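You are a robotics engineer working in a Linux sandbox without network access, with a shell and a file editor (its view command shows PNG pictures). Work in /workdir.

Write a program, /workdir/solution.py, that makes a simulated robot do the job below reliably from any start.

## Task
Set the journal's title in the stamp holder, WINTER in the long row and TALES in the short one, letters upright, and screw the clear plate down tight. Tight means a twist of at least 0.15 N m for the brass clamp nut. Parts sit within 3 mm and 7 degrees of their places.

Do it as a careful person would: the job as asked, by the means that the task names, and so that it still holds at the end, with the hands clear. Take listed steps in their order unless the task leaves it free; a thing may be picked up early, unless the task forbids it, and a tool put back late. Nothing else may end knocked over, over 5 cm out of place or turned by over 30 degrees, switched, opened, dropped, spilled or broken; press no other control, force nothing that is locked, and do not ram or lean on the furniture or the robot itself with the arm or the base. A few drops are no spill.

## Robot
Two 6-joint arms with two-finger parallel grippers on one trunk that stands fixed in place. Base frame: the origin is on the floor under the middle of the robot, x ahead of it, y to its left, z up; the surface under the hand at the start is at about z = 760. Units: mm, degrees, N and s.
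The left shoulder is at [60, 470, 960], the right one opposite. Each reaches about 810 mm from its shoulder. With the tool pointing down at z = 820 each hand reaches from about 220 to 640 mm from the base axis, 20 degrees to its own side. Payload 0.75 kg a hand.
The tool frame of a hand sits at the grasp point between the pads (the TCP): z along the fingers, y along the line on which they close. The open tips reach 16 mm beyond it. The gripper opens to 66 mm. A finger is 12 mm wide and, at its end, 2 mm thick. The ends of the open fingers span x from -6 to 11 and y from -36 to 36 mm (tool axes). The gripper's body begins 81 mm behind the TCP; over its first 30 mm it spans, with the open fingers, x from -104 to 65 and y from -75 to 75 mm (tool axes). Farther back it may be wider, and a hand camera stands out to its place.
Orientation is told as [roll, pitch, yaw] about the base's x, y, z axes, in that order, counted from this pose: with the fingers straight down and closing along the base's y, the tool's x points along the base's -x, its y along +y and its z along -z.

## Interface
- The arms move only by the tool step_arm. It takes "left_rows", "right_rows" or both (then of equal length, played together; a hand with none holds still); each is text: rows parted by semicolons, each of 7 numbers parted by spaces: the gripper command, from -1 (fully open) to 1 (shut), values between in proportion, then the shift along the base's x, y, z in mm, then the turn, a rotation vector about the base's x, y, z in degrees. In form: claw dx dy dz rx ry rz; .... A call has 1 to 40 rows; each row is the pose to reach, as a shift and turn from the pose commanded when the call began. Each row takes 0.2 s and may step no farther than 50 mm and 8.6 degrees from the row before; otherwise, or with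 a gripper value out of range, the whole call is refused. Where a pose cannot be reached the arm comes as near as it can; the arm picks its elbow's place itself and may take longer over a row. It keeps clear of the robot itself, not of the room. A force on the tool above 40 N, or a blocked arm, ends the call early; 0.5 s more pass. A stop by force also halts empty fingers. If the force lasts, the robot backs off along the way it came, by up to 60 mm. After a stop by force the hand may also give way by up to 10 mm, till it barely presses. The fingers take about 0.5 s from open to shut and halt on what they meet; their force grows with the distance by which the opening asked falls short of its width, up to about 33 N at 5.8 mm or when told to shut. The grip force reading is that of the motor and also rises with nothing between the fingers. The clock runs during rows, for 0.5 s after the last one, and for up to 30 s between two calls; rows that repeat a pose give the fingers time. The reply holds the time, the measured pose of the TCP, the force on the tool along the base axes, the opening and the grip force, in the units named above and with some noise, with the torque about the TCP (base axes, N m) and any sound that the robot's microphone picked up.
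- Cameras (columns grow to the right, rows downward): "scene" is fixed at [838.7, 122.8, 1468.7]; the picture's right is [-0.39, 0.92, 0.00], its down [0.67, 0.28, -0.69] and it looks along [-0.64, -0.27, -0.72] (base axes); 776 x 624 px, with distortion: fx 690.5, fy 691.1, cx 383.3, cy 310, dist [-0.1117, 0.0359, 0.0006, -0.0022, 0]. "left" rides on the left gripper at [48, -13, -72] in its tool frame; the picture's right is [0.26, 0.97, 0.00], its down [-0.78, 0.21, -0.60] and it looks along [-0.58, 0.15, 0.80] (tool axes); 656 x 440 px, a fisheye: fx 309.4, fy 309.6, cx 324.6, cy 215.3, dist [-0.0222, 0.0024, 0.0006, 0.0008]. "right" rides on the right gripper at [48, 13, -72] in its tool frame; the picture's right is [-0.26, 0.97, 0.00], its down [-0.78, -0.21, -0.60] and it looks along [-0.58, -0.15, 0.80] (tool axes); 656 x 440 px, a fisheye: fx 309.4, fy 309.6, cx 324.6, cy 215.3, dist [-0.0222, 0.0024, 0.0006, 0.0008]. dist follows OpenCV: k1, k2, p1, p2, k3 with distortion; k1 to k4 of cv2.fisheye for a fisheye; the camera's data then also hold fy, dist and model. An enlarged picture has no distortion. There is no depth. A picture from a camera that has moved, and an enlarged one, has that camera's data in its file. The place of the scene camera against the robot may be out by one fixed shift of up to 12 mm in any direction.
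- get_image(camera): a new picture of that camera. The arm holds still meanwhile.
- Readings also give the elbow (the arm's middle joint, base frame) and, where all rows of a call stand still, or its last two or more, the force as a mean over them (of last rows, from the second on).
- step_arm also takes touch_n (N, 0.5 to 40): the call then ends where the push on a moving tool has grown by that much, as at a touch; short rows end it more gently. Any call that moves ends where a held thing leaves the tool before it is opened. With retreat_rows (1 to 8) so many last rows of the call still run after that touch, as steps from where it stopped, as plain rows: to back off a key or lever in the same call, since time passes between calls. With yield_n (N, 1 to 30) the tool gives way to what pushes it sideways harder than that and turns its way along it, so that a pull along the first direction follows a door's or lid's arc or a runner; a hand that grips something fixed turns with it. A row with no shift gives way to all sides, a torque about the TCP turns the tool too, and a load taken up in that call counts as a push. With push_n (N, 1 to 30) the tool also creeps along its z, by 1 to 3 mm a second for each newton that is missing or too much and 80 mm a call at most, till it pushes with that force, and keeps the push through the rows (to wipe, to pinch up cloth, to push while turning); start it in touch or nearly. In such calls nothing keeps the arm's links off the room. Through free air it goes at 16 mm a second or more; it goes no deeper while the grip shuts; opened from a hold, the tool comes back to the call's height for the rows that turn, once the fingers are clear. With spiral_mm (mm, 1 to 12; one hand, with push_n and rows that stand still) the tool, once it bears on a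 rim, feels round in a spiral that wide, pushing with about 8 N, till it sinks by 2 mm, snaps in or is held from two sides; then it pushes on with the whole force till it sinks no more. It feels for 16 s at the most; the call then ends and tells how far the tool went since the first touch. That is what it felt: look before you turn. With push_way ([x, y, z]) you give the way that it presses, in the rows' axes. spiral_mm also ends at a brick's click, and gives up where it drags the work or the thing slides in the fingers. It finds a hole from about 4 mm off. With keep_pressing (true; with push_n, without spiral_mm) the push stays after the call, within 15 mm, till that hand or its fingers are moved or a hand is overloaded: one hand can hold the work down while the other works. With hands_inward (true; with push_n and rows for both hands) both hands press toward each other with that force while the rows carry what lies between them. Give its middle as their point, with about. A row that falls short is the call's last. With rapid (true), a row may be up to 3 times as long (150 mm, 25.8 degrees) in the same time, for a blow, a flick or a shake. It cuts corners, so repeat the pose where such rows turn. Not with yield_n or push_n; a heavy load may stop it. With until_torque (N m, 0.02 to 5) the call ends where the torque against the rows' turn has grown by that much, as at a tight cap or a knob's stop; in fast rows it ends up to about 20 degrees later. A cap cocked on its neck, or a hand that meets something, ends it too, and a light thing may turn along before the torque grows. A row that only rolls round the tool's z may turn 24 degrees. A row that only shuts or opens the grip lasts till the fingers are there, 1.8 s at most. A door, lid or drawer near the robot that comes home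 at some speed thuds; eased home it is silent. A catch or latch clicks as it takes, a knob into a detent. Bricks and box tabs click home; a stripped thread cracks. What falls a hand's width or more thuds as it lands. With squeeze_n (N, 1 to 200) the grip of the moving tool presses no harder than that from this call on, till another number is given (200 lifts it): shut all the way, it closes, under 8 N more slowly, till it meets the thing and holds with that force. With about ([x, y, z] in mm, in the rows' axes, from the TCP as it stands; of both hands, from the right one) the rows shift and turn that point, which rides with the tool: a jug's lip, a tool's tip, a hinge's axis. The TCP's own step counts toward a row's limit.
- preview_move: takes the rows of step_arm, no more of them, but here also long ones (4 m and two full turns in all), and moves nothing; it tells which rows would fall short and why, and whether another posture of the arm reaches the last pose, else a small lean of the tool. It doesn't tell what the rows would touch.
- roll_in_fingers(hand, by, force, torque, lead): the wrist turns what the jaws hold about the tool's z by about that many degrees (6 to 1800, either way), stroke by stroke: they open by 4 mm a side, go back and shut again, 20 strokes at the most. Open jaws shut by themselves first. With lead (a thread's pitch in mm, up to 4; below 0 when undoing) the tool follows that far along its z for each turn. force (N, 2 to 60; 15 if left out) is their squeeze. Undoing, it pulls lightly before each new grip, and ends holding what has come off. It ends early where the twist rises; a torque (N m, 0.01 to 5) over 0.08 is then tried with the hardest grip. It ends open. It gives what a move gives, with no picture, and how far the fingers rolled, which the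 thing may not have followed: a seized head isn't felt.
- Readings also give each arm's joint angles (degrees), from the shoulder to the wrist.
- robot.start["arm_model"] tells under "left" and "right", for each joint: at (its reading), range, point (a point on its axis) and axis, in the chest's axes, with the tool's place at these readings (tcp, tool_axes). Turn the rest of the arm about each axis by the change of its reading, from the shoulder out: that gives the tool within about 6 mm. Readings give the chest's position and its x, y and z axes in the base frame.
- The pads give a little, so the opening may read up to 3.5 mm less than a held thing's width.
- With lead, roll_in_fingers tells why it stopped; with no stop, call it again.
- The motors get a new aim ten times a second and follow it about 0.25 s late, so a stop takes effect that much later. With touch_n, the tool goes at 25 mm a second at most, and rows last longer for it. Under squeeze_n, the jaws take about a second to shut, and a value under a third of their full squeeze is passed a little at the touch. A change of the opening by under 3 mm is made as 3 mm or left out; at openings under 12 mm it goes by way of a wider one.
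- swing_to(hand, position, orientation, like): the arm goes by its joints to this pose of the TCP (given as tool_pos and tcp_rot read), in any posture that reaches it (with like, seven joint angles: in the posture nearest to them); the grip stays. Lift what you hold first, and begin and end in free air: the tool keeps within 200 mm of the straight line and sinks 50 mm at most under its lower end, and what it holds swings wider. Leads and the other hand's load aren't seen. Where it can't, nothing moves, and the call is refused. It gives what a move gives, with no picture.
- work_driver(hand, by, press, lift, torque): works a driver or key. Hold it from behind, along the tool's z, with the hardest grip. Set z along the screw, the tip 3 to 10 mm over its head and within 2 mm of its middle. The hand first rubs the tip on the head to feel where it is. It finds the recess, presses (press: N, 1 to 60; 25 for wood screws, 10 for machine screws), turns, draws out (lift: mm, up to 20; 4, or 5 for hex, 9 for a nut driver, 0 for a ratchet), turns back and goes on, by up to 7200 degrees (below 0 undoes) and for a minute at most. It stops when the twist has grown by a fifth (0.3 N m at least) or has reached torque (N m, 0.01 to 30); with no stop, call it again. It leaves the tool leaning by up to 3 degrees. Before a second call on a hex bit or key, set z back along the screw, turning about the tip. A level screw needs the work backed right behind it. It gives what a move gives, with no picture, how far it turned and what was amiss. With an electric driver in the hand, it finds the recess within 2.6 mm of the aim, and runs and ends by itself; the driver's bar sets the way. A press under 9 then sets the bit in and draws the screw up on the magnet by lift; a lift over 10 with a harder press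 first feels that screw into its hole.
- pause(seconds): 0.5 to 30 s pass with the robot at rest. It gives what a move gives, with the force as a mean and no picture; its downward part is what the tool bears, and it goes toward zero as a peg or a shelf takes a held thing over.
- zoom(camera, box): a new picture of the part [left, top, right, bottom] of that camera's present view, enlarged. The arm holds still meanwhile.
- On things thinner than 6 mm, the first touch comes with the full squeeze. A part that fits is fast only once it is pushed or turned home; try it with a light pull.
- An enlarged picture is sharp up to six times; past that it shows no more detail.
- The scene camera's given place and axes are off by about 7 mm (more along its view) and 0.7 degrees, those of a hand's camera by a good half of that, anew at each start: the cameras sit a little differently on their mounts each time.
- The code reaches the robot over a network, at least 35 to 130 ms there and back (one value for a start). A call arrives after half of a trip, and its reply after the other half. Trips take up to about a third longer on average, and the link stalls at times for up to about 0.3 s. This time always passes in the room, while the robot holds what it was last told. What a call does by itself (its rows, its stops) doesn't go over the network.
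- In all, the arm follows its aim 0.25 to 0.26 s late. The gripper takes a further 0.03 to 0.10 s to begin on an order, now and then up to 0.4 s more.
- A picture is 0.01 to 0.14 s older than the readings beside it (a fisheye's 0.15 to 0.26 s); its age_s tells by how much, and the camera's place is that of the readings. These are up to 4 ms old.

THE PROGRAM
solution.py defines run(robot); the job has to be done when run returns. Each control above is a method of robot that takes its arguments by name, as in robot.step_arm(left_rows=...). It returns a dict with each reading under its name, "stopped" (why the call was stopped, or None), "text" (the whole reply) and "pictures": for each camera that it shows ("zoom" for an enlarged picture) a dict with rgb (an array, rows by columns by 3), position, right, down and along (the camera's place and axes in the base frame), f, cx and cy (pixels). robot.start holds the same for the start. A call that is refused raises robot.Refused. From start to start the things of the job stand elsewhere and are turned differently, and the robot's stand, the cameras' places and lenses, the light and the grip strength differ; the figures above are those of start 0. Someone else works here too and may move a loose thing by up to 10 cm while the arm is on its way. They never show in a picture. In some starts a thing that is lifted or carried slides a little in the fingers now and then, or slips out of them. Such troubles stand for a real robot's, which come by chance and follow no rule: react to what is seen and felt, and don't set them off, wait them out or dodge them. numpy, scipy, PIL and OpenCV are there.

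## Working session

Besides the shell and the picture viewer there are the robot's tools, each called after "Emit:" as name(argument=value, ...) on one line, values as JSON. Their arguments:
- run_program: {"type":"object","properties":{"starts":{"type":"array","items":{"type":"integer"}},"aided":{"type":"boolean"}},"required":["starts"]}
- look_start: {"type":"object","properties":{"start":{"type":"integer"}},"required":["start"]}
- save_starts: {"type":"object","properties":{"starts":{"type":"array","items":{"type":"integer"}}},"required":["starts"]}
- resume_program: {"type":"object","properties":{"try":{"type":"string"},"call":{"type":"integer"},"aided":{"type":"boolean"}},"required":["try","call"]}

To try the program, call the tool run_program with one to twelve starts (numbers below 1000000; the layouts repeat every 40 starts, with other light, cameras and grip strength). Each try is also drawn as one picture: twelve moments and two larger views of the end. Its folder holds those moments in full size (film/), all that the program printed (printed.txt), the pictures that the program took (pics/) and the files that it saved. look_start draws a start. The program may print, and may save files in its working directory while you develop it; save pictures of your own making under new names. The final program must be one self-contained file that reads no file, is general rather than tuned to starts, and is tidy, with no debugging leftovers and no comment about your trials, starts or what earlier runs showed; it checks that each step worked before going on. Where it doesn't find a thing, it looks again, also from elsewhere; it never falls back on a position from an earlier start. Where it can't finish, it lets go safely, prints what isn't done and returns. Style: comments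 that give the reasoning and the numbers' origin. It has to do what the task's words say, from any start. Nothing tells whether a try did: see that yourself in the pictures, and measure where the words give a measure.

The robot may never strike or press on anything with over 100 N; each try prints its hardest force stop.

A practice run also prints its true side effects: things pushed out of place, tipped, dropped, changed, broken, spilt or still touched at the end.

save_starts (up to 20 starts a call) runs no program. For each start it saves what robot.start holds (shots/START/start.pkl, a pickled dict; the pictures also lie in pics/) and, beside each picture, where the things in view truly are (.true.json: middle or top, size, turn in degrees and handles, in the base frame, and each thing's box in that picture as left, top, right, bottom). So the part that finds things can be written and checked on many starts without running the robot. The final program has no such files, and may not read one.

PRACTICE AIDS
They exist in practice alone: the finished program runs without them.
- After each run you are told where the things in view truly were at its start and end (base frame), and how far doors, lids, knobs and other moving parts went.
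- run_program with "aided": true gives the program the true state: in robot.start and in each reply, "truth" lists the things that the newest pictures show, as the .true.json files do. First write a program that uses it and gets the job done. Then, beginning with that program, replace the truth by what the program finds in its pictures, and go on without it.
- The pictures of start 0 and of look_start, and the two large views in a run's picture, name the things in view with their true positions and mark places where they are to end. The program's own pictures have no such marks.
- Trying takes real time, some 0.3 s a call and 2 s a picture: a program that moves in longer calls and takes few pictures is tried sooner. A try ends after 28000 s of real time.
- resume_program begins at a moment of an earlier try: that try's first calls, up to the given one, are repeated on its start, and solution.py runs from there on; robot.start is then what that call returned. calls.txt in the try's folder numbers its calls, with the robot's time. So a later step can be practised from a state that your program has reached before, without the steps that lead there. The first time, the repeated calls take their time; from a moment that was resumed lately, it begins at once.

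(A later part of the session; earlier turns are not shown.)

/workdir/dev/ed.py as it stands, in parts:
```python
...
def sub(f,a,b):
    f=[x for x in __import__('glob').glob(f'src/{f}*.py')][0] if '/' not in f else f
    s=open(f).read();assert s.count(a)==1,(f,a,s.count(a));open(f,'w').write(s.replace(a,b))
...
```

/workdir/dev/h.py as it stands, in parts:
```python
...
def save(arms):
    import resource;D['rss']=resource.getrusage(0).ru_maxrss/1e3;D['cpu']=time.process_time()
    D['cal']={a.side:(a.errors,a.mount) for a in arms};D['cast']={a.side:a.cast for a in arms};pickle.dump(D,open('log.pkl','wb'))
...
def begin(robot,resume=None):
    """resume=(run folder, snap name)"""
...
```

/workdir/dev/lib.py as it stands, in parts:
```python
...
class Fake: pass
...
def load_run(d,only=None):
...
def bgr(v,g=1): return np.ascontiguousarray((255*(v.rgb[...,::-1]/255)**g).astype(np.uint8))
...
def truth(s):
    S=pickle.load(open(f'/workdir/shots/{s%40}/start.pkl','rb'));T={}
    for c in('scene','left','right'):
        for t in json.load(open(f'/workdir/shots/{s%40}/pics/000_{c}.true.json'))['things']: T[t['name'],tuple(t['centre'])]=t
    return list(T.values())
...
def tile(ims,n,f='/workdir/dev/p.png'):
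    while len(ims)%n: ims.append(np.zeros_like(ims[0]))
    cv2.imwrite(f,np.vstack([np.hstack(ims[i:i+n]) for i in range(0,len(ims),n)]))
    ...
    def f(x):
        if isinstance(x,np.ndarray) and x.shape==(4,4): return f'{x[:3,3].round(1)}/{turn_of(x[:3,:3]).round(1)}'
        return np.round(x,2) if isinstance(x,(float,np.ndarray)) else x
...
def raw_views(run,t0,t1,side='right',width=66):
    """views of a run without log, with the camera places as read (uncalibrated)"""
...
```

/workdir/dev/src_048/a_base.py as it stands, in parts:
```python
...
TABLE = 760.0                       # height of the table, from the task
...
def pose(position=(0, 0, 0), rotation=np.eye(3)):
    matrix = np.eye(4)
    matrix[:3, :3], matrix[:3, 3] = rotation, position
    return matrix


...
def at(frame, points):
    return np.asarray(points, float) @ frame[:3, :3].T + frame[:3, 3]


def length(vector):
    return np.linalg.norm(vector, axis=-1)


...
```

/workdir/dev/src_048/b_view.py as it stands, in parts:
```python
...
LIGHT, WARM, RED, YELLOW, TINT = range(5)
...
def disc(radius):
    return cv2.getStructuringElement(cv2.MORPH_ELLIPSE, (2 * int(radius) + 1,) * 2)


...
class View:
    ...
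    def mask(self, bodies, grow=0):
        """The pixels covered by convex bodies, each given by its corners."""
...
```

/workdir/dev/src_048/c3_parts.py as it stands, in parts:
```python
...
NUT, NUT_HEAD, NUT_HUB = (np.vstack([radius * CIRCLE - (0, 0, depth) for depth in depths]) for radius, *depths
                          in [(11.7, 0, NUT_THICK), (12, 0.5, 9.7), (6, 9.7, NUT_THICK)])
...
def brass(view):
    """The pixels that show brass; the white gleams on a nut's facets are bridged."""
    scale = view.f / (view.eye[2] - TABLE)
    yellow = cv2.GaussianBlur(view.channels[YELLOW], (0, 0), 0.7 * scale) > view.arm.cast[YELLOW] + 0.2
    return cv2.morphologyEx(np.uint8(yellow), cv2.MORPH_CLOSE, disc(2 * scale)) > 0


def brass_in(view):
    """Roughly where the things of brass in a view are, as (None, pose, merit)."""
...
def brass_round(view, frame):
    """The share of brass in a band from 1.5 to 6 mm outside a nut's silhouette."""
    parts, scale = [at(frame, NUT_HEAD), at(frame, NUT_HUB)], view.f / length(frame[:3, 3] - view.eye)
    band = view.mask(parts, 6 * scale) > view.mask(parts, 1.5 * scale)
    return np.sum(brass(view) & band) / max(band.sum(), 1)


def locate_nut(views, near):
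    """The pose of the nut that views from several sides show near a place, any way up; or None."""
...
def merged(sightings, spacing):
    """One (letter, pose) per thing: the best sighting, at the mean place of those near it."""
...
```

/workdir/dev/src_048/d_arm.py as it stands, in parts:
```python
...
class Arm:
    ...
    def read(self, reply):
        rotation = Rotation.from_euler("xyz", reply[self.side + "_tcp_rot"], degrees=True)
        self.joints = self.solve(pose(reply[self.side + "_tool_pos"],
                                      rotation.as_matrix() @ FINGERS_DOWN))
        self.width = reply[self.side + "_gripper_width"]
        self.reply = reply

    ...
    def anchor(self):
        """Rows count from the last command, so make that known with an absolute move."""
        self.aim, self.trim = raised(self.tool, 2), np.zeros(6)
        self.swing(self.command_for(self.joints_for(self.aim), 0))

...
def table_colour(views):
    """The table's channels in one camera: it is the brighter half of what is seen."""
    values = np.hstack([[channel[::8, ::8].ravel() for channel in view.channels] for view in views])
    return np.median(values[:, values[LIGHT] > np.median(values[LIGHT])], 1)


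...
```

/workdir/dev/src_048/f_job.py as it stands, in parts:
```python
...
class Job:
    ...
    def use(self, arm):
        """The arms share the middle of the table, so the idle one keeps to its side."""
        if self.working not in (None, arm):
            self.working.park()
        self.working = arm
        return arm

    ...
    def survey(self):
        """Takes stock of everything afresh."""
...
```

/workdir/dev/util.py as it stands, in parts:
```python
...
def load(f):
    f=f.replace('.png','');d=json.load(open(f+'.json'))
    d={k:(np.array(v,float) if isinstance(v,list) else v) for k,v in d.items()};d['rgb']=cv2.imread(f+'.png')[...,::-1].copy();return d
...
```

```bash
cd /workdir; sed -n 98,136p solution.py; sed -n 703,728p solution.py; sed -n '/^def fit(/,/^def /p' solution.py; sed -n '/^def edge_/,/^def /p' solution.py | head -70; sed -n 1867,1878p solution.py; cat dev/h.py; cat dev/full.py; cat dev/build.py
```

```text
    return np.array(list(itertools.product(xs, ys, zs)), float)


# ---------------------------------------------------------------- pictures

# Channels of a picture. The colour ones are log ratios, so that shadows and
# exposure drop out and a colour cast is a mere offset. Against the table, wood
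# reads 0.5 in WARM, the stamps' rubber 0.8 in RED and brass 0.3 in YELLOW. TINT is
# RED smoothed and amplified, so that the clear plate takes 0.3 and more off it.
LIGHT, WARM, RED, YELLOW, TINT = range(5)


def sample(image, pixels, outside=0):
    grid = pixels.reshape(-1, pixels.shape[-2], 2).astype(np.float32)
    values = cv2.remap(image, grid, None, cv2.INTER_LINEAR,
                       borderMode=cv2.BORDER_CONSTANT, borderValue=outside)
    return values.reshape(pixels.shape[:-1])


def disc(radius):
    return cv2.getStructuringElement(cv2.MORPH_ELLIPSE, (2 * int(radius) + 1,) * 2)


@functools.lru_cache(maxsize=4)
def channels_of(view):
    # The offset of 12 grey levels keeps grain in dark parts out of the ratios.
    r, g, b = cv2.split(cv2.GaussianBlur(view.rgb.astype(np.float32), (0, 0), 0.8) + 12)
    warm, red = np.log(r / b), np.log(r / g)
    # Wood is 2.2 times as WARM as it is RED, so it drops out of YELLOW.
    return (r + g + b) / 3, warm, red, warm - 2.2 * red, 4 * cv2.GaussianBlur(red, (0, 0), 2)


class View:
    """An enlarged (so undistorted) hand picture and the place of its camera."""

    channels = property(channels_of)

    def __init__(self, picture, arm):
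        self.rgb, self.f = picture["rgb"], picture["f"]
# ---------------------------------------------------------------- rack, plate and nuts

# Each has its frame in the middle of its top, x along its length. Sizes as measured.
RACK = corners((-88, 88), (-66, 66), (-16, 0))
PLATE = corners((-90, 90), (-27, 27), (-6, 0))
CIRCLE = np.array([about(2, angle)[:, 0] for angle in range(0, 360, 10)])
NUT_THICK, LEAD = 14.0, 1.0         # the nut's height, and the pitch of its thread
NUT, NUT_HEAD, NUT_HUB = (np.vstack([radius * CIRCLE - (0, 0, depth) for depth in depths]) for radius, *depths
                          in [(11.7, 0, NUT_THICK), (12, 0.5, 9.7), (6, 9.7, NUT_THICK)])
TOP_BORE, HUB_BORE = ring(4.3 * CIRCLE, 0, LIGHT, 1), ring(3.3 * CIRCLE - (0, 0, NUT_THICK), 0, LIGHT, 1)
NUT_TOP = np.vstack([TOP_BORE, ring(11.8 * CIRCLE - (0, 0, 1), 1, YELLOW, 3)])


def find_rack(views, stamps):
    """The wooden slab round which most stamps stand."""
    middle = np.median([frame[:3, 3] for frame in stamps], 0)
    grid, maps, _ = plan_view(views, middle, 180, 2.0, TABLE + 16)
    frame, _ = best_match(grid, [np.clip(maps[WARM], 0, 0.35)], lambda x, y: [within(x, y, 88, 66)],
                          104, range(0, 180, 3))
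    frame, share, _ = fit(views, frame, lambda view, frame: outline(view, frame, RACK, WARM, step=3),
                          (4, 4, 0.1, 0.01, 0.01, 3), (5, 3, 1.5), [at(stamp, STAMP) for stamp in stamps])
    return frame if share > 0.5 else None


def plate_edges(view, frame):
    return outline(view, frame, PLATE, TINT, -1, 2)
def fit(views, frame, model, slack, reaches, covers=()):
    """Moves a pose till the model's edges lie on those in the views.

    model(view, pose) gives the edges, slack how far each of the three shifts and
    three turns (object axes) may be expected to go, reaches the search ranges in
    mm, one per round, and covers any bodies that hide part of the object.
    Returns the pose, the share of edge points that fit, and their number.
    """
    start, stiffness = frame, 1 / np.square(slack)
    hiddens = [view.hidden | view.mask(covers, 2) for view in views]
    for reach in reaches:
        sightings = []
        for view, hidden in zip(views, hiddens):
            edges = model(view, frame)
            pixels = max(2, round(reach * view.f / length(frame[:3, 3] - view.eye)))
            sightings.append((view, edges[:, :3], pixels, *find_edges(view, frame, edges, pixels, hidden)))
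        for iteration in range(4):
            back = inverse(frame) @ start
            matrix, pull = np.diag(stiffness), stiffness * np.r_[back[:3, 3], turn_of(back[:3, :3])]
            fitting = visible = 0
            for view, points, pixels, targets, normals, weights, seen in sightings:
                local = at(inverse(view.camera) @ frame, points)
                misses = np.sum((targets - view.pixels(at(frame, points))) * normals, 1)
                slopes = np.c_[normals, -np.sum(normals * local[:, :2], 1) / local[:, 2]]
                slopes = slopes * view.f / local[:, 2:] @ view.camera[:3, :3].T @ frame[:3, :3]
                slopes = np.c_[slopes, np.radians(np.cross(points, slopes))]
                trust = 0.5 * weights / (1 + (misses / max(0.7, pixels / (2 + iteration))) ** 2) ** 2
                matrix, pull = matrix + slopes.T * trust @ slopes, pull + slopes.T @ (trust * misses)
                fitting, visible = fitting + np.sum((weights > 0) & (abs(misses) < 1.6)), visible + seen.sum()
            change = np.linalg.solve(matrix, pull)
            frame = frame @ pose(change[:3], turn(change[3:]))
    return frame, fitting / max(visible, 1), fitting


def plan_view(views, middle, half, step, height):
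    # ------------------------------------------------------------ the nuts

    def nut_near(self, view, near, reach=6):
        """The upright nut that a view shows near a pose; it is given the same turn."""
        view = view.unmasked()
        fits = [fit([view], guess, nut_top, (6, 6, 8, 0.1, 0.1, 0.1), (4, 2, 1, 0.6))
                for guess in [near] + [frame for _, frame, _ in brass_in(view)]]
        for frame, share, _ in sorted(fits, key=lambda result: -result[1]):
            if share > 0.55 and length(frame[:3, 3] - near[:3, 3]) < reach:
                return pose(frame[:3, 3], near[:3, :3])
        raise Trouble("a nut is not where it should be")

import pickle,traceback,time,sys
np.set_printoptions(precision=2,suppress=True,linewidth=200)
D=dict(views=[],log=[],calls=[]);TAG=['']
def _who():
    f=sys._getframe(2);o=[]
    while f and len(o)<6:
        if f.f_code.co_filename==_who.__code__.co_filename and f.f_code.co_name not in('g','look','<listcomp>','<genexpr>','send','run','look_at'): o.append(f.f_code.co_name)
        f=f.f_back
    return o
class Proxy:
    def __init__(s,r,n=0): s.r=r;s.start=r.start;s.Refused=r.Refused;s.n=n
    def __getattr__(s,k):
        f=getattr(s.r,k)
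        def g(**a):
            r=f(**a);s.n+=1
            if k=='zoom': s.pic=r['pictures']['zoom']
            D['calls'].append((s.n,k,{x:y for x,y in r.items() if x not in('pictures','text','truth')},r['text'] if k not in('step_arm','zoom','pause') or r.get('stopped') or len(r)>20 else '',r.get('truth') if k=='zoom' else None,_who(),{a_.side:a_.aim for a_ in ARMS},{a_.side:(a_.trim.copy(),a_.command) for a_ in ARMS}));return r
        return g
ARMS=[]
_look=Arm.look
def look(a,box=WIDE):
    v=_look(a,box);w=_who();D['views'].append(dict(f=v.f,cx=v.centre[0],cy=v.centre[1],side=a.side,joints=v.joints,width=v.width,tag=w[0] if w else '',extra=dict(call=a.robot.n,who=w)));return v
Arm.look=look
def log(*a): D['log'].append((ARMS[0].robot.n if ARMS else 0,)+a)
NOTE=log
def save(arms):
    import resource;D['rss']=resource.getrusage(0).ru_maxrss/1e3;D['cpu']=time.process_time()
    D['cal']={a.side:(a.errors,a.mount) for a in arms};D['cast']={a.side:a.cast for a in arms};pickle.dump(D,open('log.pkl','wb'))
def _state(o): return {k:v for k,v in vars(o).items() if k not in('robot','arms','left','right','working','stamps','load')}
def snap(job,name):
    D.setdefault('snaps',{})[name]=copy.deepcopy(dict(n=job.left.robot.n,job=_state(job),arms=[_state(a) for a in job.arms],working=job.working and job.working.side,stamps=[vars(s) for s in job.stamps]))
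def begin(robot,resume=None):
    """resume=(run folder, snap name)"""
    if resume:
        E=pickle.load(open(f'/workdir/runs/{resume[0]}/log.pkl','rb'));S=E['snaps'][resume[1]];D['start']=E['start']
        p=Proxy(robot,S['n']);p.start=E['start'];job=Job(p);vars(job).update(S['job'])
        for a,s in zip(job.arms,S['arms']): vars(a).update(s);a.read(robot.start);a.cast=np.r_[a.cast[:4],4*a.cast[2]]
        job.working={'left':job.left,'right':job.right,None:None}[S['working']];job.stamps=[]
        for s in S['stamps']: job.stamps.append(Stamp(None,None));vars(job.stamps[-1]).update(s)
    else:
        D['start']={k:v for k,v in robot.start.items() if k!='pictures'};job=Job(Proxy(robot))
    ARMS[:]=job.arms;return job
_ms=Job.move_stamp
def move_stamp(job,stamp,arm,grasp,goal):
    snap(job,job.left.robot.n);log('move',stamp.letter,arm.side,stamp.frame,grasp.tool,goal);r=_ms(job,stamp,arm,grasp,goal);log("moved",stamp.letter,stamp.frame,goal,r);return r
Job.move_stamp=move_stamp
def _snapped(name):
    f=getattr(Job,name)
    def g(job,*a,**k):
        snap(job,job.left.robot.n);log('begin',name,*a,job.left.reply['time'],job.right.reply['time']);return f(job,*a,**k)
    setattr(Job,name,g)
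for _n in('draw_holder','survey','lay_plate','fit_nut','screw','withdraw'): _snapped(_n)
_run,_Job=run,Job
def run(robot):
    global Job
    job=begin(robot);Job=lambda r:job
    try: _run(robot)
    except Exception: print(traceback.format_exc()[-700:])
    finally: save(job.arms)
import sys,re
out=[]
for f in sys.argv[1:]:
    out.append(re.sub(r'^from (vis|lab|kin0|geo|see|arm|parts|job) import \*\n','',open(f).read(),flags=re.M))
open('/workdir/solution.py','w').write('\n'.join(out))
```

```bash
cd /workdir; cat > dev/t_b1.py <<'E'
exec(open('/workdir/dev/lib.py').read())
V=raw_views('048_start542',90,290)
a=V[0].arm;a.cast=table_colour([v for v in V if v.time<175]);print(a.cast)
ims=[]
for v in V:
    if v.call in(38,57,61,85,96,99,103,106,109):
        y=v.channels[YELLOW]-a.cast[YELLOW]
        im=cv2.applyColorMap(np.uint8(np.clip(y/.6,0,1)*255),cv2.COLORMAP_JET)
        ims+=[cv2.resize(bgr(v),(210,210)),cv2.resize(im,(210,210)),cv2.resize(cv2.cvtColor(np.uint8(brass(v))*255,8),(210,210))]
tile(ims,6)
E
python3 dev/t_b1.py
```

```text
[261.39   0.06   0.     0.03   0.  ]
```

View /workdir/dev/p.png

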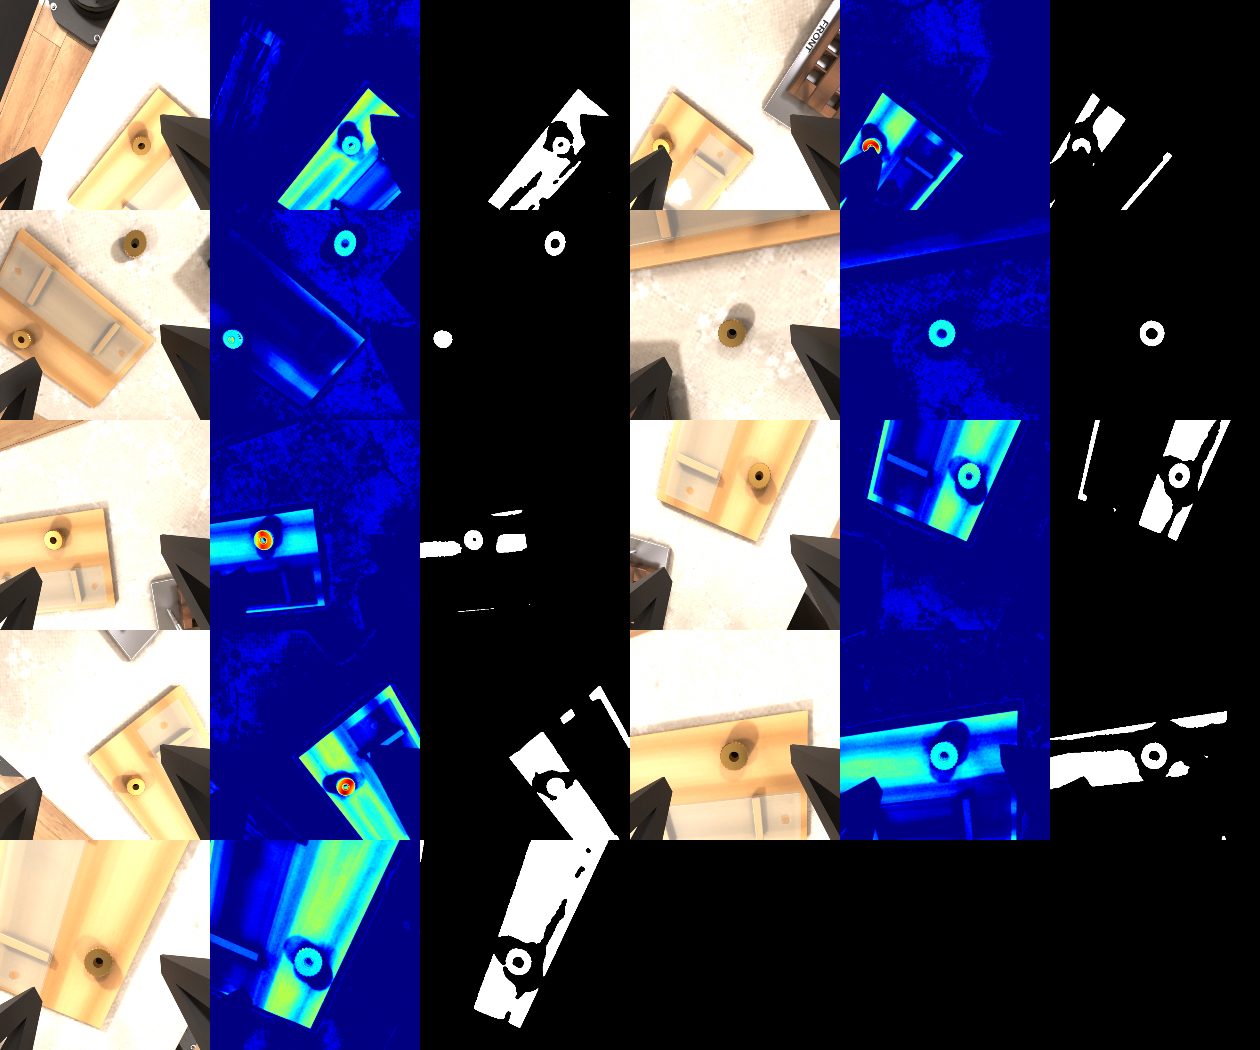

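```bash
cd /workdir; cat > dev/t_b2.py <<'E'
exec(open('/workdir/dev/lib.py').read())
V=raw_views('048_start542',90,290)
a=V[0].arm;a.cast=table_colour([v for v in V if v.time<175]);print(a.cast)
ims=[]
for v in V:
    if v.call in(38,57,61,85,96,99,103,106,109):
        y=v.channels[YELLOW]-a.cast[YELLOW];gb=v.channels[WARM]-v.channels[RED];r=cv2.GaussianBlur(v.rgb[...,0].astype(np.float32),(0,0),.8)
        im=cv2.applyColorMap(np.uint8(np.clip(gb/1,0,1)*255),cv2.COLORMAP_JET)
        ims+=[cv2.resize(bgr(v),(210,210)),cv2.resize(im,(210,210)),cv2.resize(cv2.cvtColor(np.uint8(r>245)*255,8),(210,210))]
        if v.call in (99,109):
            m=(gb>.2)&(gb<.5)
            for lo in range(200,256,5):
                k=m&(r>=lo)&(r<lo+5)
                if k.sum()>20: print(v.call,lo,k.sum(),np.percentile(y[k],[5,50,95]),np.percentile(gb[k],[5,50,95,99.5]))
tile(ims,6)
E
python3 dev/t_b2.py; ls runs/*/log.pkl | sed 's/_start.*//' | sort | uniq -c | tail -20; cat dev/t_n12.py | head -30
```

```text
[261.39   0.06   0.     0.03   0.  ]
99 200 257 [-0.03 -0.01  0.03] [0.3  0.39 0.43 0.49]
99 205 330 [-0.03 -0.01  0.04] [0.31 0.4  0.43 0.49]
99 210 496 [-0.03 -0.01  0.04] [0.23 0.4  0.43 0.48]
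99 215 566 [-0.03 -0.01  0.04] [0.22 0.4  0.43 0.47]
99 220 595 [-0.03 -0.    0.04] [0.22 0.4  0.44 0.48]
99 225 757 [-0.07 -0.    0.05] [0.23 0.38 0.44 0.46]
99 230 989 [-0.07 -0.    0.06] [0.24 0.29 0.43 0.46]
99 235 984 [-0.06  0.01  0.09] [0.22 0.32 0.44 0.47]
99 240 1042 [-0.05  0.02  0.12] [0.21 0.36 0.44 0.47]
99 245 1614 [0.01 0.03 0.16] [0.22 0.39 0.43 0.45]
99 250 74695 [0.06 0.2  0.3 ] [0.25 0.39 0.45 0.47]
109 200 271 [-0.05 -0.02 -0.  ] [0.21 0.41 0.43 0.47]
109 205 385 [-0.05 -0.02 -0.  ] [0.22 0.41 0.43 0.44]
109 210 442 [-0.05 -0.01  0.  ] [0.22 0.41 0.43 0.44]
109 215 600 [-0.04 -0.01  0.01] [0.24 0.42 0.44 0.45]
109 220 750 [-0.04 -0.    0.02] [0.23 0.41 0.45 0.48]
109 225 920 [-0.04 -0.    0.03] [0.22 0.41 0.45 0.48]
109 230 1223 [-0.04  0.    0.05] [0.22 0.38 0.46 0.49]
109 235 1365 [-0.01  0.01  0.08] [0.21 0.37 0.45 0.48]
109 240 1749 [0.   0.02 0.11] [0.21 0.36 0.44 0.48]
109 245 2062 [0.01 0.03 0.16] [0.2  0.37 0.45 0.48]
109 250 150374 [0.07 0.23 0.32] [0.24 0.39 0.46 0.48]
109 255 31 [0.15 0.23 0.29] [0.26 0.41 0.46 0.47]
      1 runs/023
      1 runs/024
      5 runs/025
      7 runs/026
      8 runs/027
      1 runs/028
      1 runs/029
      1 runs/030
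      8 runs/031
      1 runs/032
      1 runs/033
     12 runs/034
     12 runs/039
      8 runs/040
      6 runs/041
      6 runs/042
      4 runs/043
     12 runs/044
      8 runs/046
      6 runs/047
from lib import *
from multiprocessing import Pool
def one(r):
    s=int(r.split('start')[1]);D,A,V=load_run(r,lambda i,p:i<20)
    rb=Fake();rb.start=D['start'];job=Job(rb);job.arms=job.left,job.right=A['left'],A['right']
    job.table,job.clutter=open_table(V);job.find_stamps(V);job.holder=HOLD(s);rng=np.random.default_rng(s);out=[]
    pts,room=job.table;pts=pts[(room>14)&(job.obstacles().gaps(pts)>14)&(pts[:,1]<-50)&(pts[:,1]>-520)&(pts[:,0]>250)&(pts[:,0]<580)]
    for k in range(8):
        p=pts[rng.integers(len(pts))];tilt,h=[(90,12),(180,5)][k%2];nut=nut_pose((*p[:2],TABLE+h),rng.uniform(0,360),tilt);o=[f'{p[:2]} {tilt}'];t=time.process_time()
        for _ in range(4):
            if not is_lying(nut): break
            cl=job.clutter[length(job.clutter-nut[:3,3])>45]
            m=Planner(job.arms,job.obstacles(clutter=cl),job.table).fetch_nut(nut)
            if not m: o.append('NONE');break
            nut=m[3];o.append(f'-> {m[1].side[0]}{nut[:2,3].round()} {arc_of(nut[2,2]):.0f}')
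        out.append(' '.join(o)+' %.0fs'%(time.process_time()-t))
    return r+'\n'+'\n'.join(out)
if __name__=='__main__': print(*Pool(2).map(one,['042_start402','042_start428','042_start433','042_start411']),sep='\n')
```

View /workdir/dev/p.png

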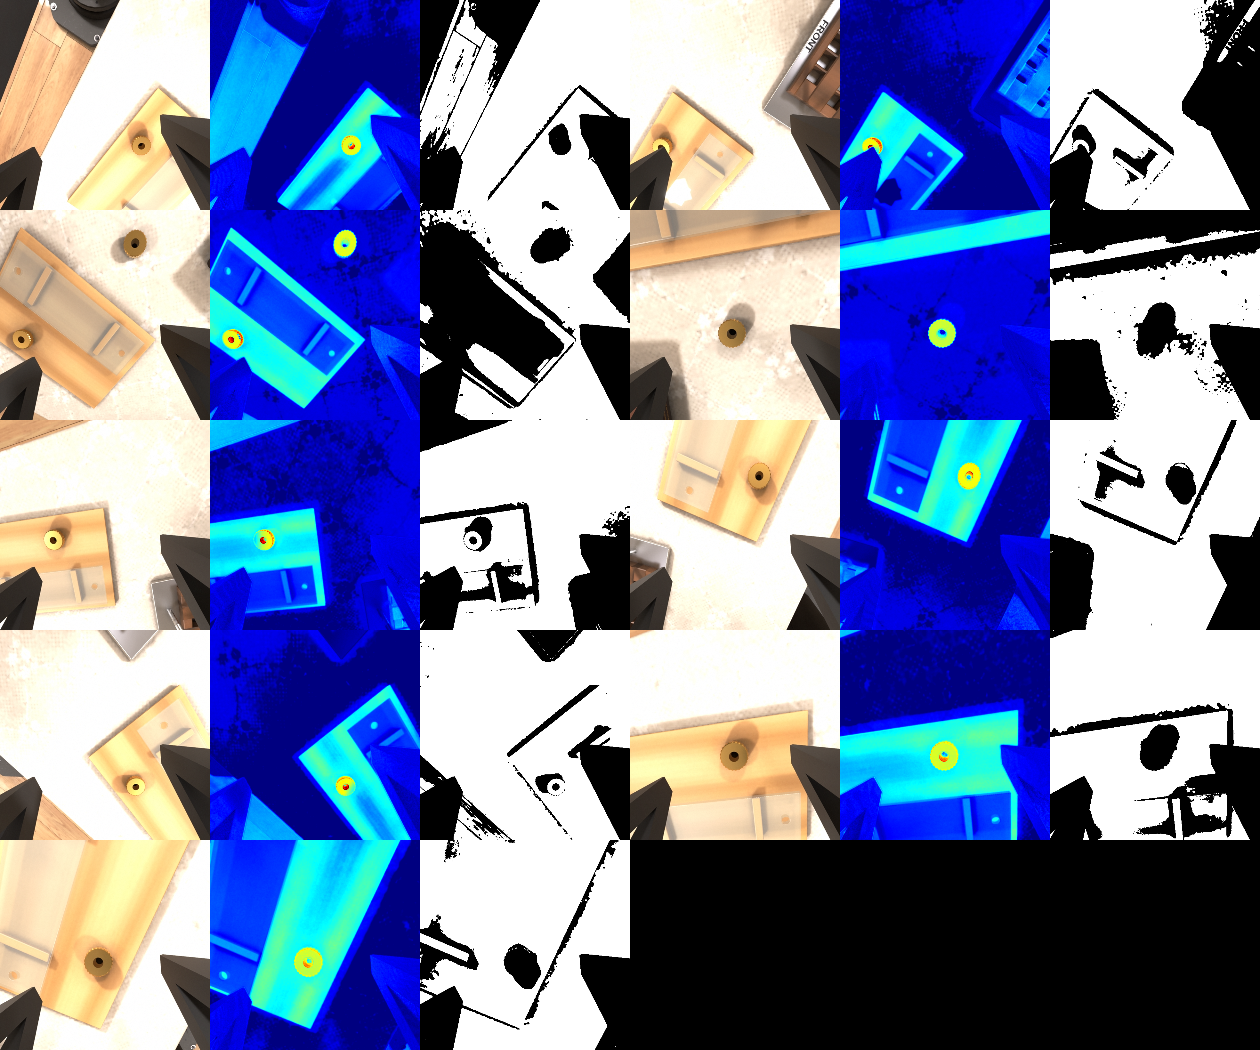

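```bash
cd /workdir; sed -n '/def vantages/,/def [a-u]/p' solution.py; sed -n '/def look(/,/def [a-km-z]/p' solution.py; nproc; free -g; cat > dev/t_b3.py <<'E'
from lib import *
import collections
for r in sorted(glob.glob('/workdir/runs/0[34]*/log.pkl')):
    D=pickle.load(open(r,'rb'));c=collections.Counter(p['tag'] for p in D['views'])
    if c['find_nut']: print(r.split('/')[3],c['scan'],c['find_nut'],end=' | ')
E
cd dev; python3 t_b3.py
```

```text
    def vantages(self, point, distance, headings, tilts=(-15, 0, -30, 15)):
        """Reachable tool poses that have a point in the middle of the WIDE view.

        At no tilt the fingers point down and the view slants by 23 degrees toward
        the heading; a negative tilt makes it steeper.
        """
        sight = at(self.mount, distance * np.array([0, -0.24, 0.97]))
        for tilt, heading in itertools.product(tilts, headings):
            rotation = about(2, heading) @ about(1, -tilt) @ FINGERS_DOWN
            tool = pose(point - rotation @ sight, rotation)
            if self.reaches(tool):
                yield tool


# ---------------------------------------------------------------- calibration

def table_features(view):
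    def look(self, box=WIDE):
        # A picture is up to 0.26 s old, so the arm must have been still for longer.
        self.read(self.robot.pause(seconds=0.5))
        return View(self.robot.zoom(camera=self.side, box=box)["pictures"]["zoom"], self)

    def vantages(self, point, distance, headings, tilts=(-15, 0, -30, 15)):
2
               total        used        free      shared  buff/cache   available
Mem:               3           0           3           0           0           3
Swap:              0           0           0
040_start362 80 38 | 040_start363 80 54 | 040_start366 80 57 | 040_start371 80 45 | 040_start375 80 66 | 040_start378 80 42 | 040_start388 80 24 | 040_start393 80 63 | 041_start402 80 54 | 041_start406 60 48 | 041_start411 80 42 | 041_start415 60 51 | 041_start428 60 27 | 041_start433 80 60 | 042_start402 60 54 | 042_start406 80 54 | 042_start411 80 42 | 042_start415 80 48 | 042_start428 60 36 | 042_start433 80 54 | 043_start402 20 39 | 043_start411 20 39 | 043_start428 20 33 | 043_start433 40 36 | 044_start440 40 27 | 044_start443 20 15 | 044_start445 20 12 | 044_start448 40 18 | 044_start451 20 12 | 044_start454 40 27 | 044_start458 20 6 | 044_start460 20 6 | 044_start462 40 33 | 044_start468 40 12 | 044_start473 40 45 | 044_start476 40 27 | 046_start155 80 36 | 046_start162 80 48 | 046_start348 100 48 | 046_start393 140 93 | 046_start454 100 54 | 046_start458 80 45 | 046_start473 100 93 | 046_start499 80 42 | 047_start162 20 15 | 047_start260 20 12 | 047_start348 120 51 | 047_start454 60 21 | 047_start473 60 57 | 047_start496 20 6 | 
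```

```bash
cd /workdir/dev; cat > t_b4.py <<'E'
"""variants of the brass mask on every stored nut search"""
import lib
from lib import *
from multiprocessing import Pool
old_brass,old_round=brass,brass_round
def brassC(view,lim=0.47):
    scale = view.f / (view.eye[2] - TABLE)
    _, warm, red, yellow, _ = (cv2.GaussianBlur(c, (0, 0), 0.7 * scale)-k for c,k in zip(view.channels,view.arm.cast))
    clipped=cv2.GaussianBlur(view.rgb[...,0], (0, 0), 0.7 * scale)>240
    m=(yellow>0.2)&~(clipped&(warm-red<lim))
    return cv2.morphologyEx(np.uint8(m), cv2.MORPH_CLOSE, disc(2 * scale)) > 0
def roundB(view, frame):
    parts, scale = [at(frame, NUT_HEAD), at(frame, NUT_HUB)], view.f / length(frame[:3, 3] - view.eye)
    band = view.mask(parts, 6 * scale) > view.mask(parts, 1.5 * scale)
    return np.sum(old_brass(view) & band & (view.rgb[...,0]<240)) / max(band.sum(), 1)
def variants(views,near):
    out=[]
    for b,r in((old_brass,old_round),(old_brass,roundB),(brassC,old_round)):
        lib.brass,lib.brass_round=b,r;out.append(locate_nut(views,near))
    lib.brass,lib.brass_round=old_brass,old_round
    return out
def aim(v): return at(v.camera,175*np.array([0,-.24,.97]))
def groups(V):
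    G=[]
    for v in V:
        if G and len(G[-1])<3 and length(aim(G[-1][0])-aim(v))<25 and v.arm is G[-1][0].arm: G[-1].append(v)
        else: G.append([v])
    return G
def one(r):
    D,A,V=load_run(r,lambda i,p:p['tag']=='find_nut');o=[]
    for g in groups(V):
        near=pose(np.mean([aim(v) for v in g],0));o.append((r,g[0].index,len(g),near[:3,3],variants(g,near)))
    return o
if __name__=='__main__':
    R=[r.split('/')[3] for r in sorted(glob.glob('/workdir/runs/04[0134]*/log.pkl'))]
    res=sum(Pool(2).map(one,R,1),[]);pickle.dump(res,open('b4.pkl','wb'))
    print(len(res),[sum(x[4][k] is not None for x in res) for k in range(3)])
    for r,i,n,near,F in res:
        if len({f is None for f in F})>1 or F[0] is not None and max(length(f[:3,3]-F[0][:3,3]) for f in F)>1: print(r,i,n,near,*[None if f is None else f[:3,3].round(1) for f in F])
E
time python3 t_b4.py
```

```text
Still running in the background as job /tmp/bash_jobs.1000/b3f258b1fb5d (pid 15031).
```

```bash
cat /tmp/bash_jobs.1000/b3f258b1fb5d/stdout /tmp/bash_jobs.1000/b3f258b1fb5d/stderr; cd /workdir/dev; cat > t_b5.py <<'E'
from t_b4 import *
V=raw_views('048_start542',0,3200)
a=V[0].arm;a.cast=table_colour([v for v in V if 90<v.time<175])
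# the searches after each scan
for g in groups([v for v in V if 210<v.time<290 or v.time>1500]):
    p=np.mean([aim(v) for v in g],0)
    if len(g)>=2 and length(p[:2]-(358,-393))<70:
        print(g[0].call,len(g),p.round(),*[None if f is None else f[:3,3].round(1) for f in variants(g,pose(p))])
for name,b in(('old',old_brass),('C',brassC)):
    lib.brass=b
    print(name,[s[:3,3].round() for _,s in merged([f for v in V if 90<v.time<175 for f in brass_in(v) if f[1][2,3]<TABLE+95],20)])
E
python3 t_b5.py
```

```text
353 [210, 210, 215]
040_start375 23 3 [ 517.96 -500.8   854.57] None None [ 470.7 -413.3  774. ]
041_start411 90 3 [ 489.98 -544.93  835.59] None None [ 475.9 -420.   774. ]
041_start415 23 3 [ 515.96 -504.48  849.17] None None [ 470.5 -414.5  774.1]
044_start462 134 3 [ 402.96 -346.43  810.47] None None [ 356.3 -392.2  783.5]
044_start462 137 3 [ 362.04 -342.34  829.92] None None [ 356.  -392.4  782.6]

real	10m31.032s
user	20m20.564s
sys	0m1.318s
96 3 [ 369. -330.  843.] None None None
106 2 [ 360. -395.  773.] None None None
973 3 [ 356. -393.  767.] None None None
993 3 [ 348. -334.  774.] None None None
1179 3 [ 358. -390.  767.] None None None
1375 3 [ 414. -369.  835.] None None None
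1396 3 [ 361. -393.  773.] None None None
1406 3 [ 374. -340.  844.] None None None
1450 3 [ 344. -337.  767.] None None None
old [array([ 516., -466.,  769.]), array([ 365., -332.,  841.]), array([ 355., -398.,  770.])]
C [array([ 516., -466.,  769.]), array([ 355., -398.,  770.])]
```

```bash
cd /workdir/dev; cat ed.py; ls ../src; cat > t_b6.py <<'E'
from t_b4 import *
def spots(V):
    return [s[:3,3] for _,s in merged([f for v in V for f in brass_in(v) if f[1][2,3]<TABLE+95],20)]
def one(r):
    s=int(r.split('start')[1]);D,A,V=load_run(r,lambda i,p:i<20);o=[]
    nuts=[np.array(t['centre']) for t in truth(s) if 'nut' in t['name']]
    for b in(old_brass,brassC):
        lib.brass=b;S=spots(V);F=[f[1][:3,3] for v in V for f in brass_in(v)]
        o.append((len(S),[int(sum(length(p-n)<25 for p in F)) for n in nuts]))
    return r,o
if __name__=='__main__':
    R=[r.split('/')[3] for r in sorted(glob.glob('/workdir/runs/0[34][01349]*/log.pkl'))]
    for r,o in Pool(2).map(one,R,1): print(r[:3],r[9:],*o,'' if o[0][1]==o[1][1] else '<--')
E
time python3 t_b6.py
```

```text
import os
os.chdir('/workdir')
def sub(f,a,b):
    f=[x for x in __import__('glob').glob(f'src/{f}*.py')][0] if '/' not in f else f
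    s=open(f).read();assert s.count(a)==1,(f,a,s.count(a));open(f,'w').write(s.replace(a,b))
def between(f,a,b,new):
    """replace from a up to (not including) b; b=None: to the end"""
    f=[x for x in __import__('glob').glob(f'src/{f}*.py')][0] if '/' not in f else f
    s=open(f).read();assert s.count(a)==1,(f,a,s.count(a));i=s.index(a);j=len(s) if b is None else s.index(b,i+1);open(f,'w').write(s[:i]+new+s[j:])
a_base.py
b_view.py
c1_labels.py
c2_holder.py
c3_parts.py
d_arm.py
e_plan.py
f_job.py
030 115 (3, [0, 0]) (3, [0, 0]) 
031 129 (2, [4, 2]) (2, [4, 2]) 
031 130 (6, [2, 3]) (4, [1, 3]) <--
031 142 (2, [4, 3]) (2, [4, 3]) 
031 146 (5, [3, 5]) (5, [3, 5]) 
031 147 (2, [2, 3]) (2, [1, 2]) <--
031 148 (2, [2, 1]) (2, [2, 1]) 
031 153 (4, [4, 3]) (4, [3, 3]) <--
031 155 (3, [3, 3]) (3, [3, 2]) <--
033 153 (4, [1, 0]) (4, [1, 0]) 
034 161 (7, [2, 3]) (5, [2, 2]) <--
034 162 (5, [4, 3]) (3, [4, 3]) 
034 164 (2, [4, 3]) (2, [3, 2]) <--
034 166 (7, [2, 3]) (5, [2, 2]) <--
034 168 (2, [2, 2]) (2, [1, 2]) <--
034 171 (5, [4, 4]) (4, [4, 4]) 
034 172 (4, [4, 3]) (4, [4, 3]) 
034 173 (3, [4, 3]) (2, [4, 3]) 
034 174 (2, [3, 1]) (2, [3, 1]) 
034 178 (2, [3, 2]) (2, [3, 2]) 
034 180 (2, [3, 3]) (2, [3, 3]) 
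034 185 (3, [3, 3]) (3, [3, 3]) 
039 320 (5, [3, 1]) (4, [2, 1]) <--
039 322 (6, [4, 3]) (4, [4, 3]) 
039 328 (2, [2, 2]) (2, [2, 2]) 
039 333 (3, [3, 3]) (3, [3, 3]) 
039 336 (2, [3, 2]) (2, [2, 2]) <--
039 338 (2, [3, 2]) (2, [2, 2]) <--
039 341 (2, [4, 1]) (2, [3, 1]) <--
039 346 (6, [2, 4]) (3, [2, 3]) <--
039 350 (4, [3, 2]) (3, [3, 2]) 
039 353 (4, [4, 3]) (4, [4, 3]) 
039 355 (3, [3, 3]) (3, [3, 3]) 
039 359 (6, [2, 3]) (5, [2, 3]) 
040 362 (6, [4, 3]) (3, [4, 2]) <--
040 363 (4, [2, 2]) (4, [1, 2]) <--
040 366 (6, [3, 3]) (5, [2, 2]) <--
040 371 (5, [4, 4]) (3, [4, 4]) 
040 375 (6, [3, 4]) (4, [2, 4]) <--
040 378 (2, [3, 2]) (2, [3, 2]) 
040 388 (2, [1, 1]) (2, [1, 1]) 
040 393 (4, [4, 3]) (5, [4, 3]) 
041 402 (5, [3, 3]) (3, [3, 3]) 
041 406 (5, [3, 3]) (5, [2, 2]) <--
041 411 (4, [4, 4]) (3, [4, 4]) 
041 415 (6, [3, 4]) (6, [3, 4]) 
041 428 (3, [2, 1]) (2, [2, 1]) 
041 433 (4, [4, 3]) (4, [4, 3]) 
043 402 (5, [3, 3]) (3, [3, 3]) 
043 411 (4, [4, 4]) (3, [4, 4]) 
043 428 (3, [2, 1]) (2, [2, 1]) 
043 433 (4, [4, 3]) (5, [4, 3]) 
044 440 (6, [3, 2]) (5, [2, 2]) <--
044 443 (5, [2, 2]) (5, [1, 2]) <--
044 445 (4, [3, 3]) (3, [3, 2]) <--
044 448 (2, [2, 3]) (2, [1, 2]) <--
044 451 (4, [4, 3]) (4, [4, 2]) <--
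044 454 (2, [3, 2]) (2, [2, 2]) <--
044 458 (2, [3, 2]) (2, [3, 2]) 
044 460 (2, [3, 3]) (2, [3, 3]) 
044 462 (4, [3, 3]) (2, [3, 3]) 
044 468 (2, [2, 1]) (2, [2, 1]) 
044 473 (11, [4, 3]) (4, [3, 2]) <--
044 476 (4, [3, 2]) (4, [3, 2]) 
real	0m36.500s
user	1m5.382s
sys	0m3.989s
```

```bash
cd /workdir/dev; python3 - <<'E'
from ed import *
sub('c3','''    return np.sum(brass(view) & band) / max(band.sum(), 1)
''','''    # Overexposed wood, whose red is cut off at the picture's 255, is as yellow as brass.
    return np.sum(brass(view) & band & (view.rgb[..., 0] < 240)) / max(band.sum(), 1)
''')
E
grep -n "NOTE" ../src/c3_parts.py; cat > e16.py <<'E'
_ln=locate_nut
def locate_nut(views,near):
    r=_ln(views,near);print('  locate',len(views),near[:3,3].round(),None if r is None else (r[:3,3].round(1),[round(brass_round(v,r),3) for v in views]));return r
def run(robot):
    job=begin(robot)
    try:
        for arm in job.arms: job.use(arm).anchor()
        for k in range(2):
            job.survey();print('cast',job.right.cast,'nuts',[n[:3,3].round(1) for n in job.nuts],'plate',None if job.plate is None else job.plate[:3,3].round(1))
    except Exception: print(traceback.format_exc()[-700:])
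    finally: save(job.arms)
E
python3 build.py ../src/*.py h.py e16.py
```

```text
57:    NOTE("plate on", count / max(down[2], 1), inverse(holder) @ frame)
75:    NOTE("held plate", share, inverse(expected) @ frame)
145:    NOTE("locate nut", frame, share, count, np.array([result[1] for result in fits]), around)
```

Emit:
run_program(starts=[542,462], aided=true)

```text
start 542: the program ran to its end; ended at 689 s after 263 calls; force stops 0; side effects: none; picture: runs/049_start542/film.png
truly, at the start (base frame, mm): letter a stamp middle [466.0, 103.0, 787.0], turned -90.0 degrees; letter e stamp middle [466.0, 35.0, 787.0], turned -90.0 degrees; letter e stamp middle [498.0, 15.0, 781.0], turned -144.0 degrees; letter i stamp middle [420.0, 103.0, 787.0], turned -90.0 degrees; letter l stamp middle [420.0, 69.0, 787.0], turned -90.0 degrees; letter n stamp middle [542.0, 21.0, 781.0], turned -41.0 degrees; letter r stamp middle [374.0, 103.0, 787.0], turned -90.0 degrees; letter s stamp middle [374.0, 69.0, 787.0], turned -90.0 degrees; letter t stamp middle [374.0, 35.0, 787.0], turned -90.0 degrees; letter t stamp middle [374.0, 1.0, 787.0], turned -90.0 degrees; letter w stamp middle [374.0, -33.0, 787.0], turned -90.0 degrees; clear clamp plate middle [420.0, -435.0, 779.0], turned -96.0 degrees; brass clamp nut middle [358.0, -393.0, 775.0], turned -96.0 degrees; brass clamp nut middle [517.0, -458.0, 767.0], turned 141.0 degrees; stamp holder middle [490.0, -190.0, 793.0], turned -90.0 degrees; letter o stamp middle [420.0, 1.0, 787.0], turned -90.0 degrees
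truly, at the end (base frame, mm): letter a stamp middle [466.0, 103.0, 787.0], turned -90.0 degrees; letter e stamp middle [466.0, 35.0, 787.0], turned -90.0 degrees; letter e stamp middle [498.0, 15.0, 781.0], turned -144.0 degrees; letter i stamp middle [420.0, 103.0, 787.0], turned -90.0 degrees; letter l stamp middle [420.0, 69.0, 787.0], turned -90.0 degrees; letter n stamp middle [542.0, 21.0, 781.0], turned -41.0 degrees; letter r stamp middle [374.0, 103.0, 787.0], turned -90.0 degrees; letter s stamp middle [374.0, 69.0, 787.0], turned -90.0 degrees; letter t stamp middle [374.0, 35.0, 787.0], turned -90.0 degrees; letter t stamp middle [374.0, 1.0, 787.0], turned -90.0 degrees; letter w stamp middle [374.0, -33.0, 787.0], turned -90.0 degrees; clear clamp plate middle [420.0, -435.0, 779.0], turned -96.0 degrees; brass clamp nut middle [358.0, -393.0, 775.0], turned -96.0 degrees; brass clamp nut middle [517.0, -458.0, 767.0], turned 141.0 degrees; small parts board middle [392.0, -431.0, 768.0], turned -96.0 degrees; stamp holder middle [490.0, -190.0, 793.0], turned -90.0 degrees
truly, parts that move: journal cover turns from 0 (shut) to 192 (open) degrees: -0 at the start, -0 to -0 on the way, -0 at the end; front leaf of the blue best-wishes card turns from 0 (shut) to 180 (open) degrees: -0 at the start, -0 to -0 on the way, -0 at the end; front leaf of the birthday card turns from 0 (shut) to 180 (open) degrees: -0 at the start, -0 to -0 on the way, -0 at the end
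  locate 3 [ 513. -458.  769.] (array([ 512.9, -458.3,  775.8]), [np.float64(0.0), np.float64(0.0), np.float64(0.0)])
  locate 3 [ 361. -328.  844.] None
  locate 3 [ 352. -393.  774.] None
cast [261.33   0.06   0.     0.03   0.  ] nuts [array([ 512.9, -458.3,  775.8])] plate [ 415.6 -434.7  781.5]
  locate 3 [ 358. -392.  769.] (array([ 354.7, -392.3,  783.9]), [np.float64(0.0), np.float64(0.0), np.float64(0.0)])
  locate 3 [ 513. -458.  769.] (array([ 512.8, -458.2,  775.7]), [np.float64(0.0), np.float64(0.0), np.float64(0.0)])
  locate 3 [ 365. -368.  769.] None
  locate 3 [ 392. -529.  769.] None
  locate 3 [ 686. -481.  769.] (array([ 690.4, -482. ,  768.1]), [np.float64(0.015), np.float64(0.023), np.float64(0.006)])
  locate 3 [ 337. -339.  769.] None
  locate 3 [ 368. -419.  769.] None
cast [261.33   0.06   0.     0.03   0.  ] nuts [array([ 354.7, -392.3,  783.9]), array([ 512.8, -458.2,  775.7]), array([ 690.4, -482. ,  768.1])] plate [ 415.7 -434.8  782.8]

start 462: the program ran to its end; ended at 678 s after 263 calls; force stops 0; side effects: none; picture: runs/049_start462/film.png
truly, at the start (base frame, mm): letter a stamp middle [466.0, 103.0, 787.0], turned -90.0 degrees; letter e stamp middle [466.0, 35.0, 787.0], turned -90.0 degrees; letter e stamp middle [498.0, 15.0, 781.0], turned -144.0 degrees; letter i stamp middle [420.0, 103.0, 787.0], turned -90.0 degrees; letter l stamp middle [420.0, 69.0, 787.0], turned -90.0 degrees; letter n stamp middle [542.0, 21.0, 781.0], turned -41.0 degrees; letter r stamp middle [374.0, 103.0, 787.0], turned -90.0 degrees; letter s stamp middle [374.0, 69.0, 787.0], turned -90.0 degrees; letter t stamp middle [374.0, 35.0, 787.0], turned -90.0 degrees; letter t stamp middle [374.0, 1.0, 787.0],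 turned -90.0 degrees; letter w stamp middle [374.0, -33.0, 787.0], turned -90.0 degrees; clear clamp plate middle [420.0, -435.0, 779.0], turned -96.0 degrees; brass clamp nut middle [358.0, -393.0, 775.0], turned -96.0 degrees; brass clamp nut middle [517.0, -458.0, 767.0], turned 141.0 degrees; letter o stamp middle [420.0, 1.0, 787.0], turned -90.0 degrees; letter p stamp middle [420.0, -33.0, 787.0], turned -90.0 degrees
truly, at the end (base frame, mm): letter a stamp middle [466.0, 103.0, 787.0], turned -90.0 degrees; letter e stamp middle [466.0, 35.0, 787.0], turned -90.0 degrees; letter e stamp middle [498.0, 15.0, 781.0], turned -144.0 degrees; letter i stamp middle [420.0, 103.0, 787.0], turned -90.0 degrees; letter l stamp middle [420.0, 69.0, 787.0], turned -90.0 degrees; letter n stamp middle [542.0, 21.0, 781.0], turned -41.0 degrees; letter r stamp middle [374.0, 103.0, 787.0], turned -90.0 degrees; letter s stamp middle [374.0, 69.0, 787.0], turned -90.0 degrees; letter t stamp middle [374.0, 35.0, 787.0], turned -90.0 degrees; letter t stamp middle [374.0, 1.0, 787.0], turned -90.0 degrees; letter w stamp middle [374.0, -33.0, 787.0], turned -90.0 degrees; clear clamp plate middle [420.0, -435.0, 779.0], turned -96.0 degrees; brass clamp nut middle [358.0, -393.0, 775.0], turned -96.0 degrees; brass clamp nut middle [517.0, -458.0, 767.0], turned 141.0 degrees; yellow bookmark string middle [749.0, -570.0, 768.0]; front leaf of the blue best-wishes card middle [790.0, -456.0, 763.0], turned to -0.0 degrees (shut 0.0, open 180.0)
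truly, parts that move: journal cover turns from 0 (shut) to 192 (open) degrees: -0 at the start, -0 to -0 on the way, -0 at the end; front leaf of the blue best-wishes card turns from 0 (shut) to 180 (open) degrees: -0 at the start, -0 to -0 on the way, -0 at the end; front leaf of the birthday card turns from 0 (shut) to 180 (open) degrees: -0 at the start, -0 to -0 on the way, -0 at the end
  locate 3 [ 512. -461.  774.] (array([ 512.3, -460.4,  774.9]), [np.float64(0.0), np.float64(0.0), np.float64(0.0)])
  locate 3 [ 353. -394.  778.] (array([ 353.4, -394.2,  784. ]), [np.float64(0.0), np.float64(0.0), np.float64(0.0)])
  locate 3 [ 393. -531.  769.] None
  locate 3 [ 561. -590.  769.] None
cast [254.13   0.12   0.02   0.05   0.08] nuts [array([ 512.3, -460.4,  774.9]), array([ 353.4, -394.2,  784. ])] plate [ 415.  -436.7  781.9]
  locate 3 [ 353. -394.  774.] (array([ 353.2, -394. ,  783.2]), [np.float64(0.0), np.float64(0.0), np.float64(0.0)])
  locate 3 [ 557. -578.  813.] None
  locate 3 [ 512. -460.  775.] (array([ 512.3, -460.5,  775.2]), [np.float64(0.0), np.float64(0.0), np.float64(0.0)])
  locate 3 [ 364. -423.  769.] (array([ 353.4, -394.4,  783.2]), [np.float64(0.0), np.float64(0.0), np.float64(0.0)])
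  locate 3 [ 392. -530.  769.] None
  locate 3 [ 685. -484.  770.] None
cast [254.13   0.12   0.02   0.05   0.08] nuts [array([ 353.2, -394. ,  783.2]), array([ 512.3, -460.5,  775.2])] plate [ 415.  -436.7  782.4]
```

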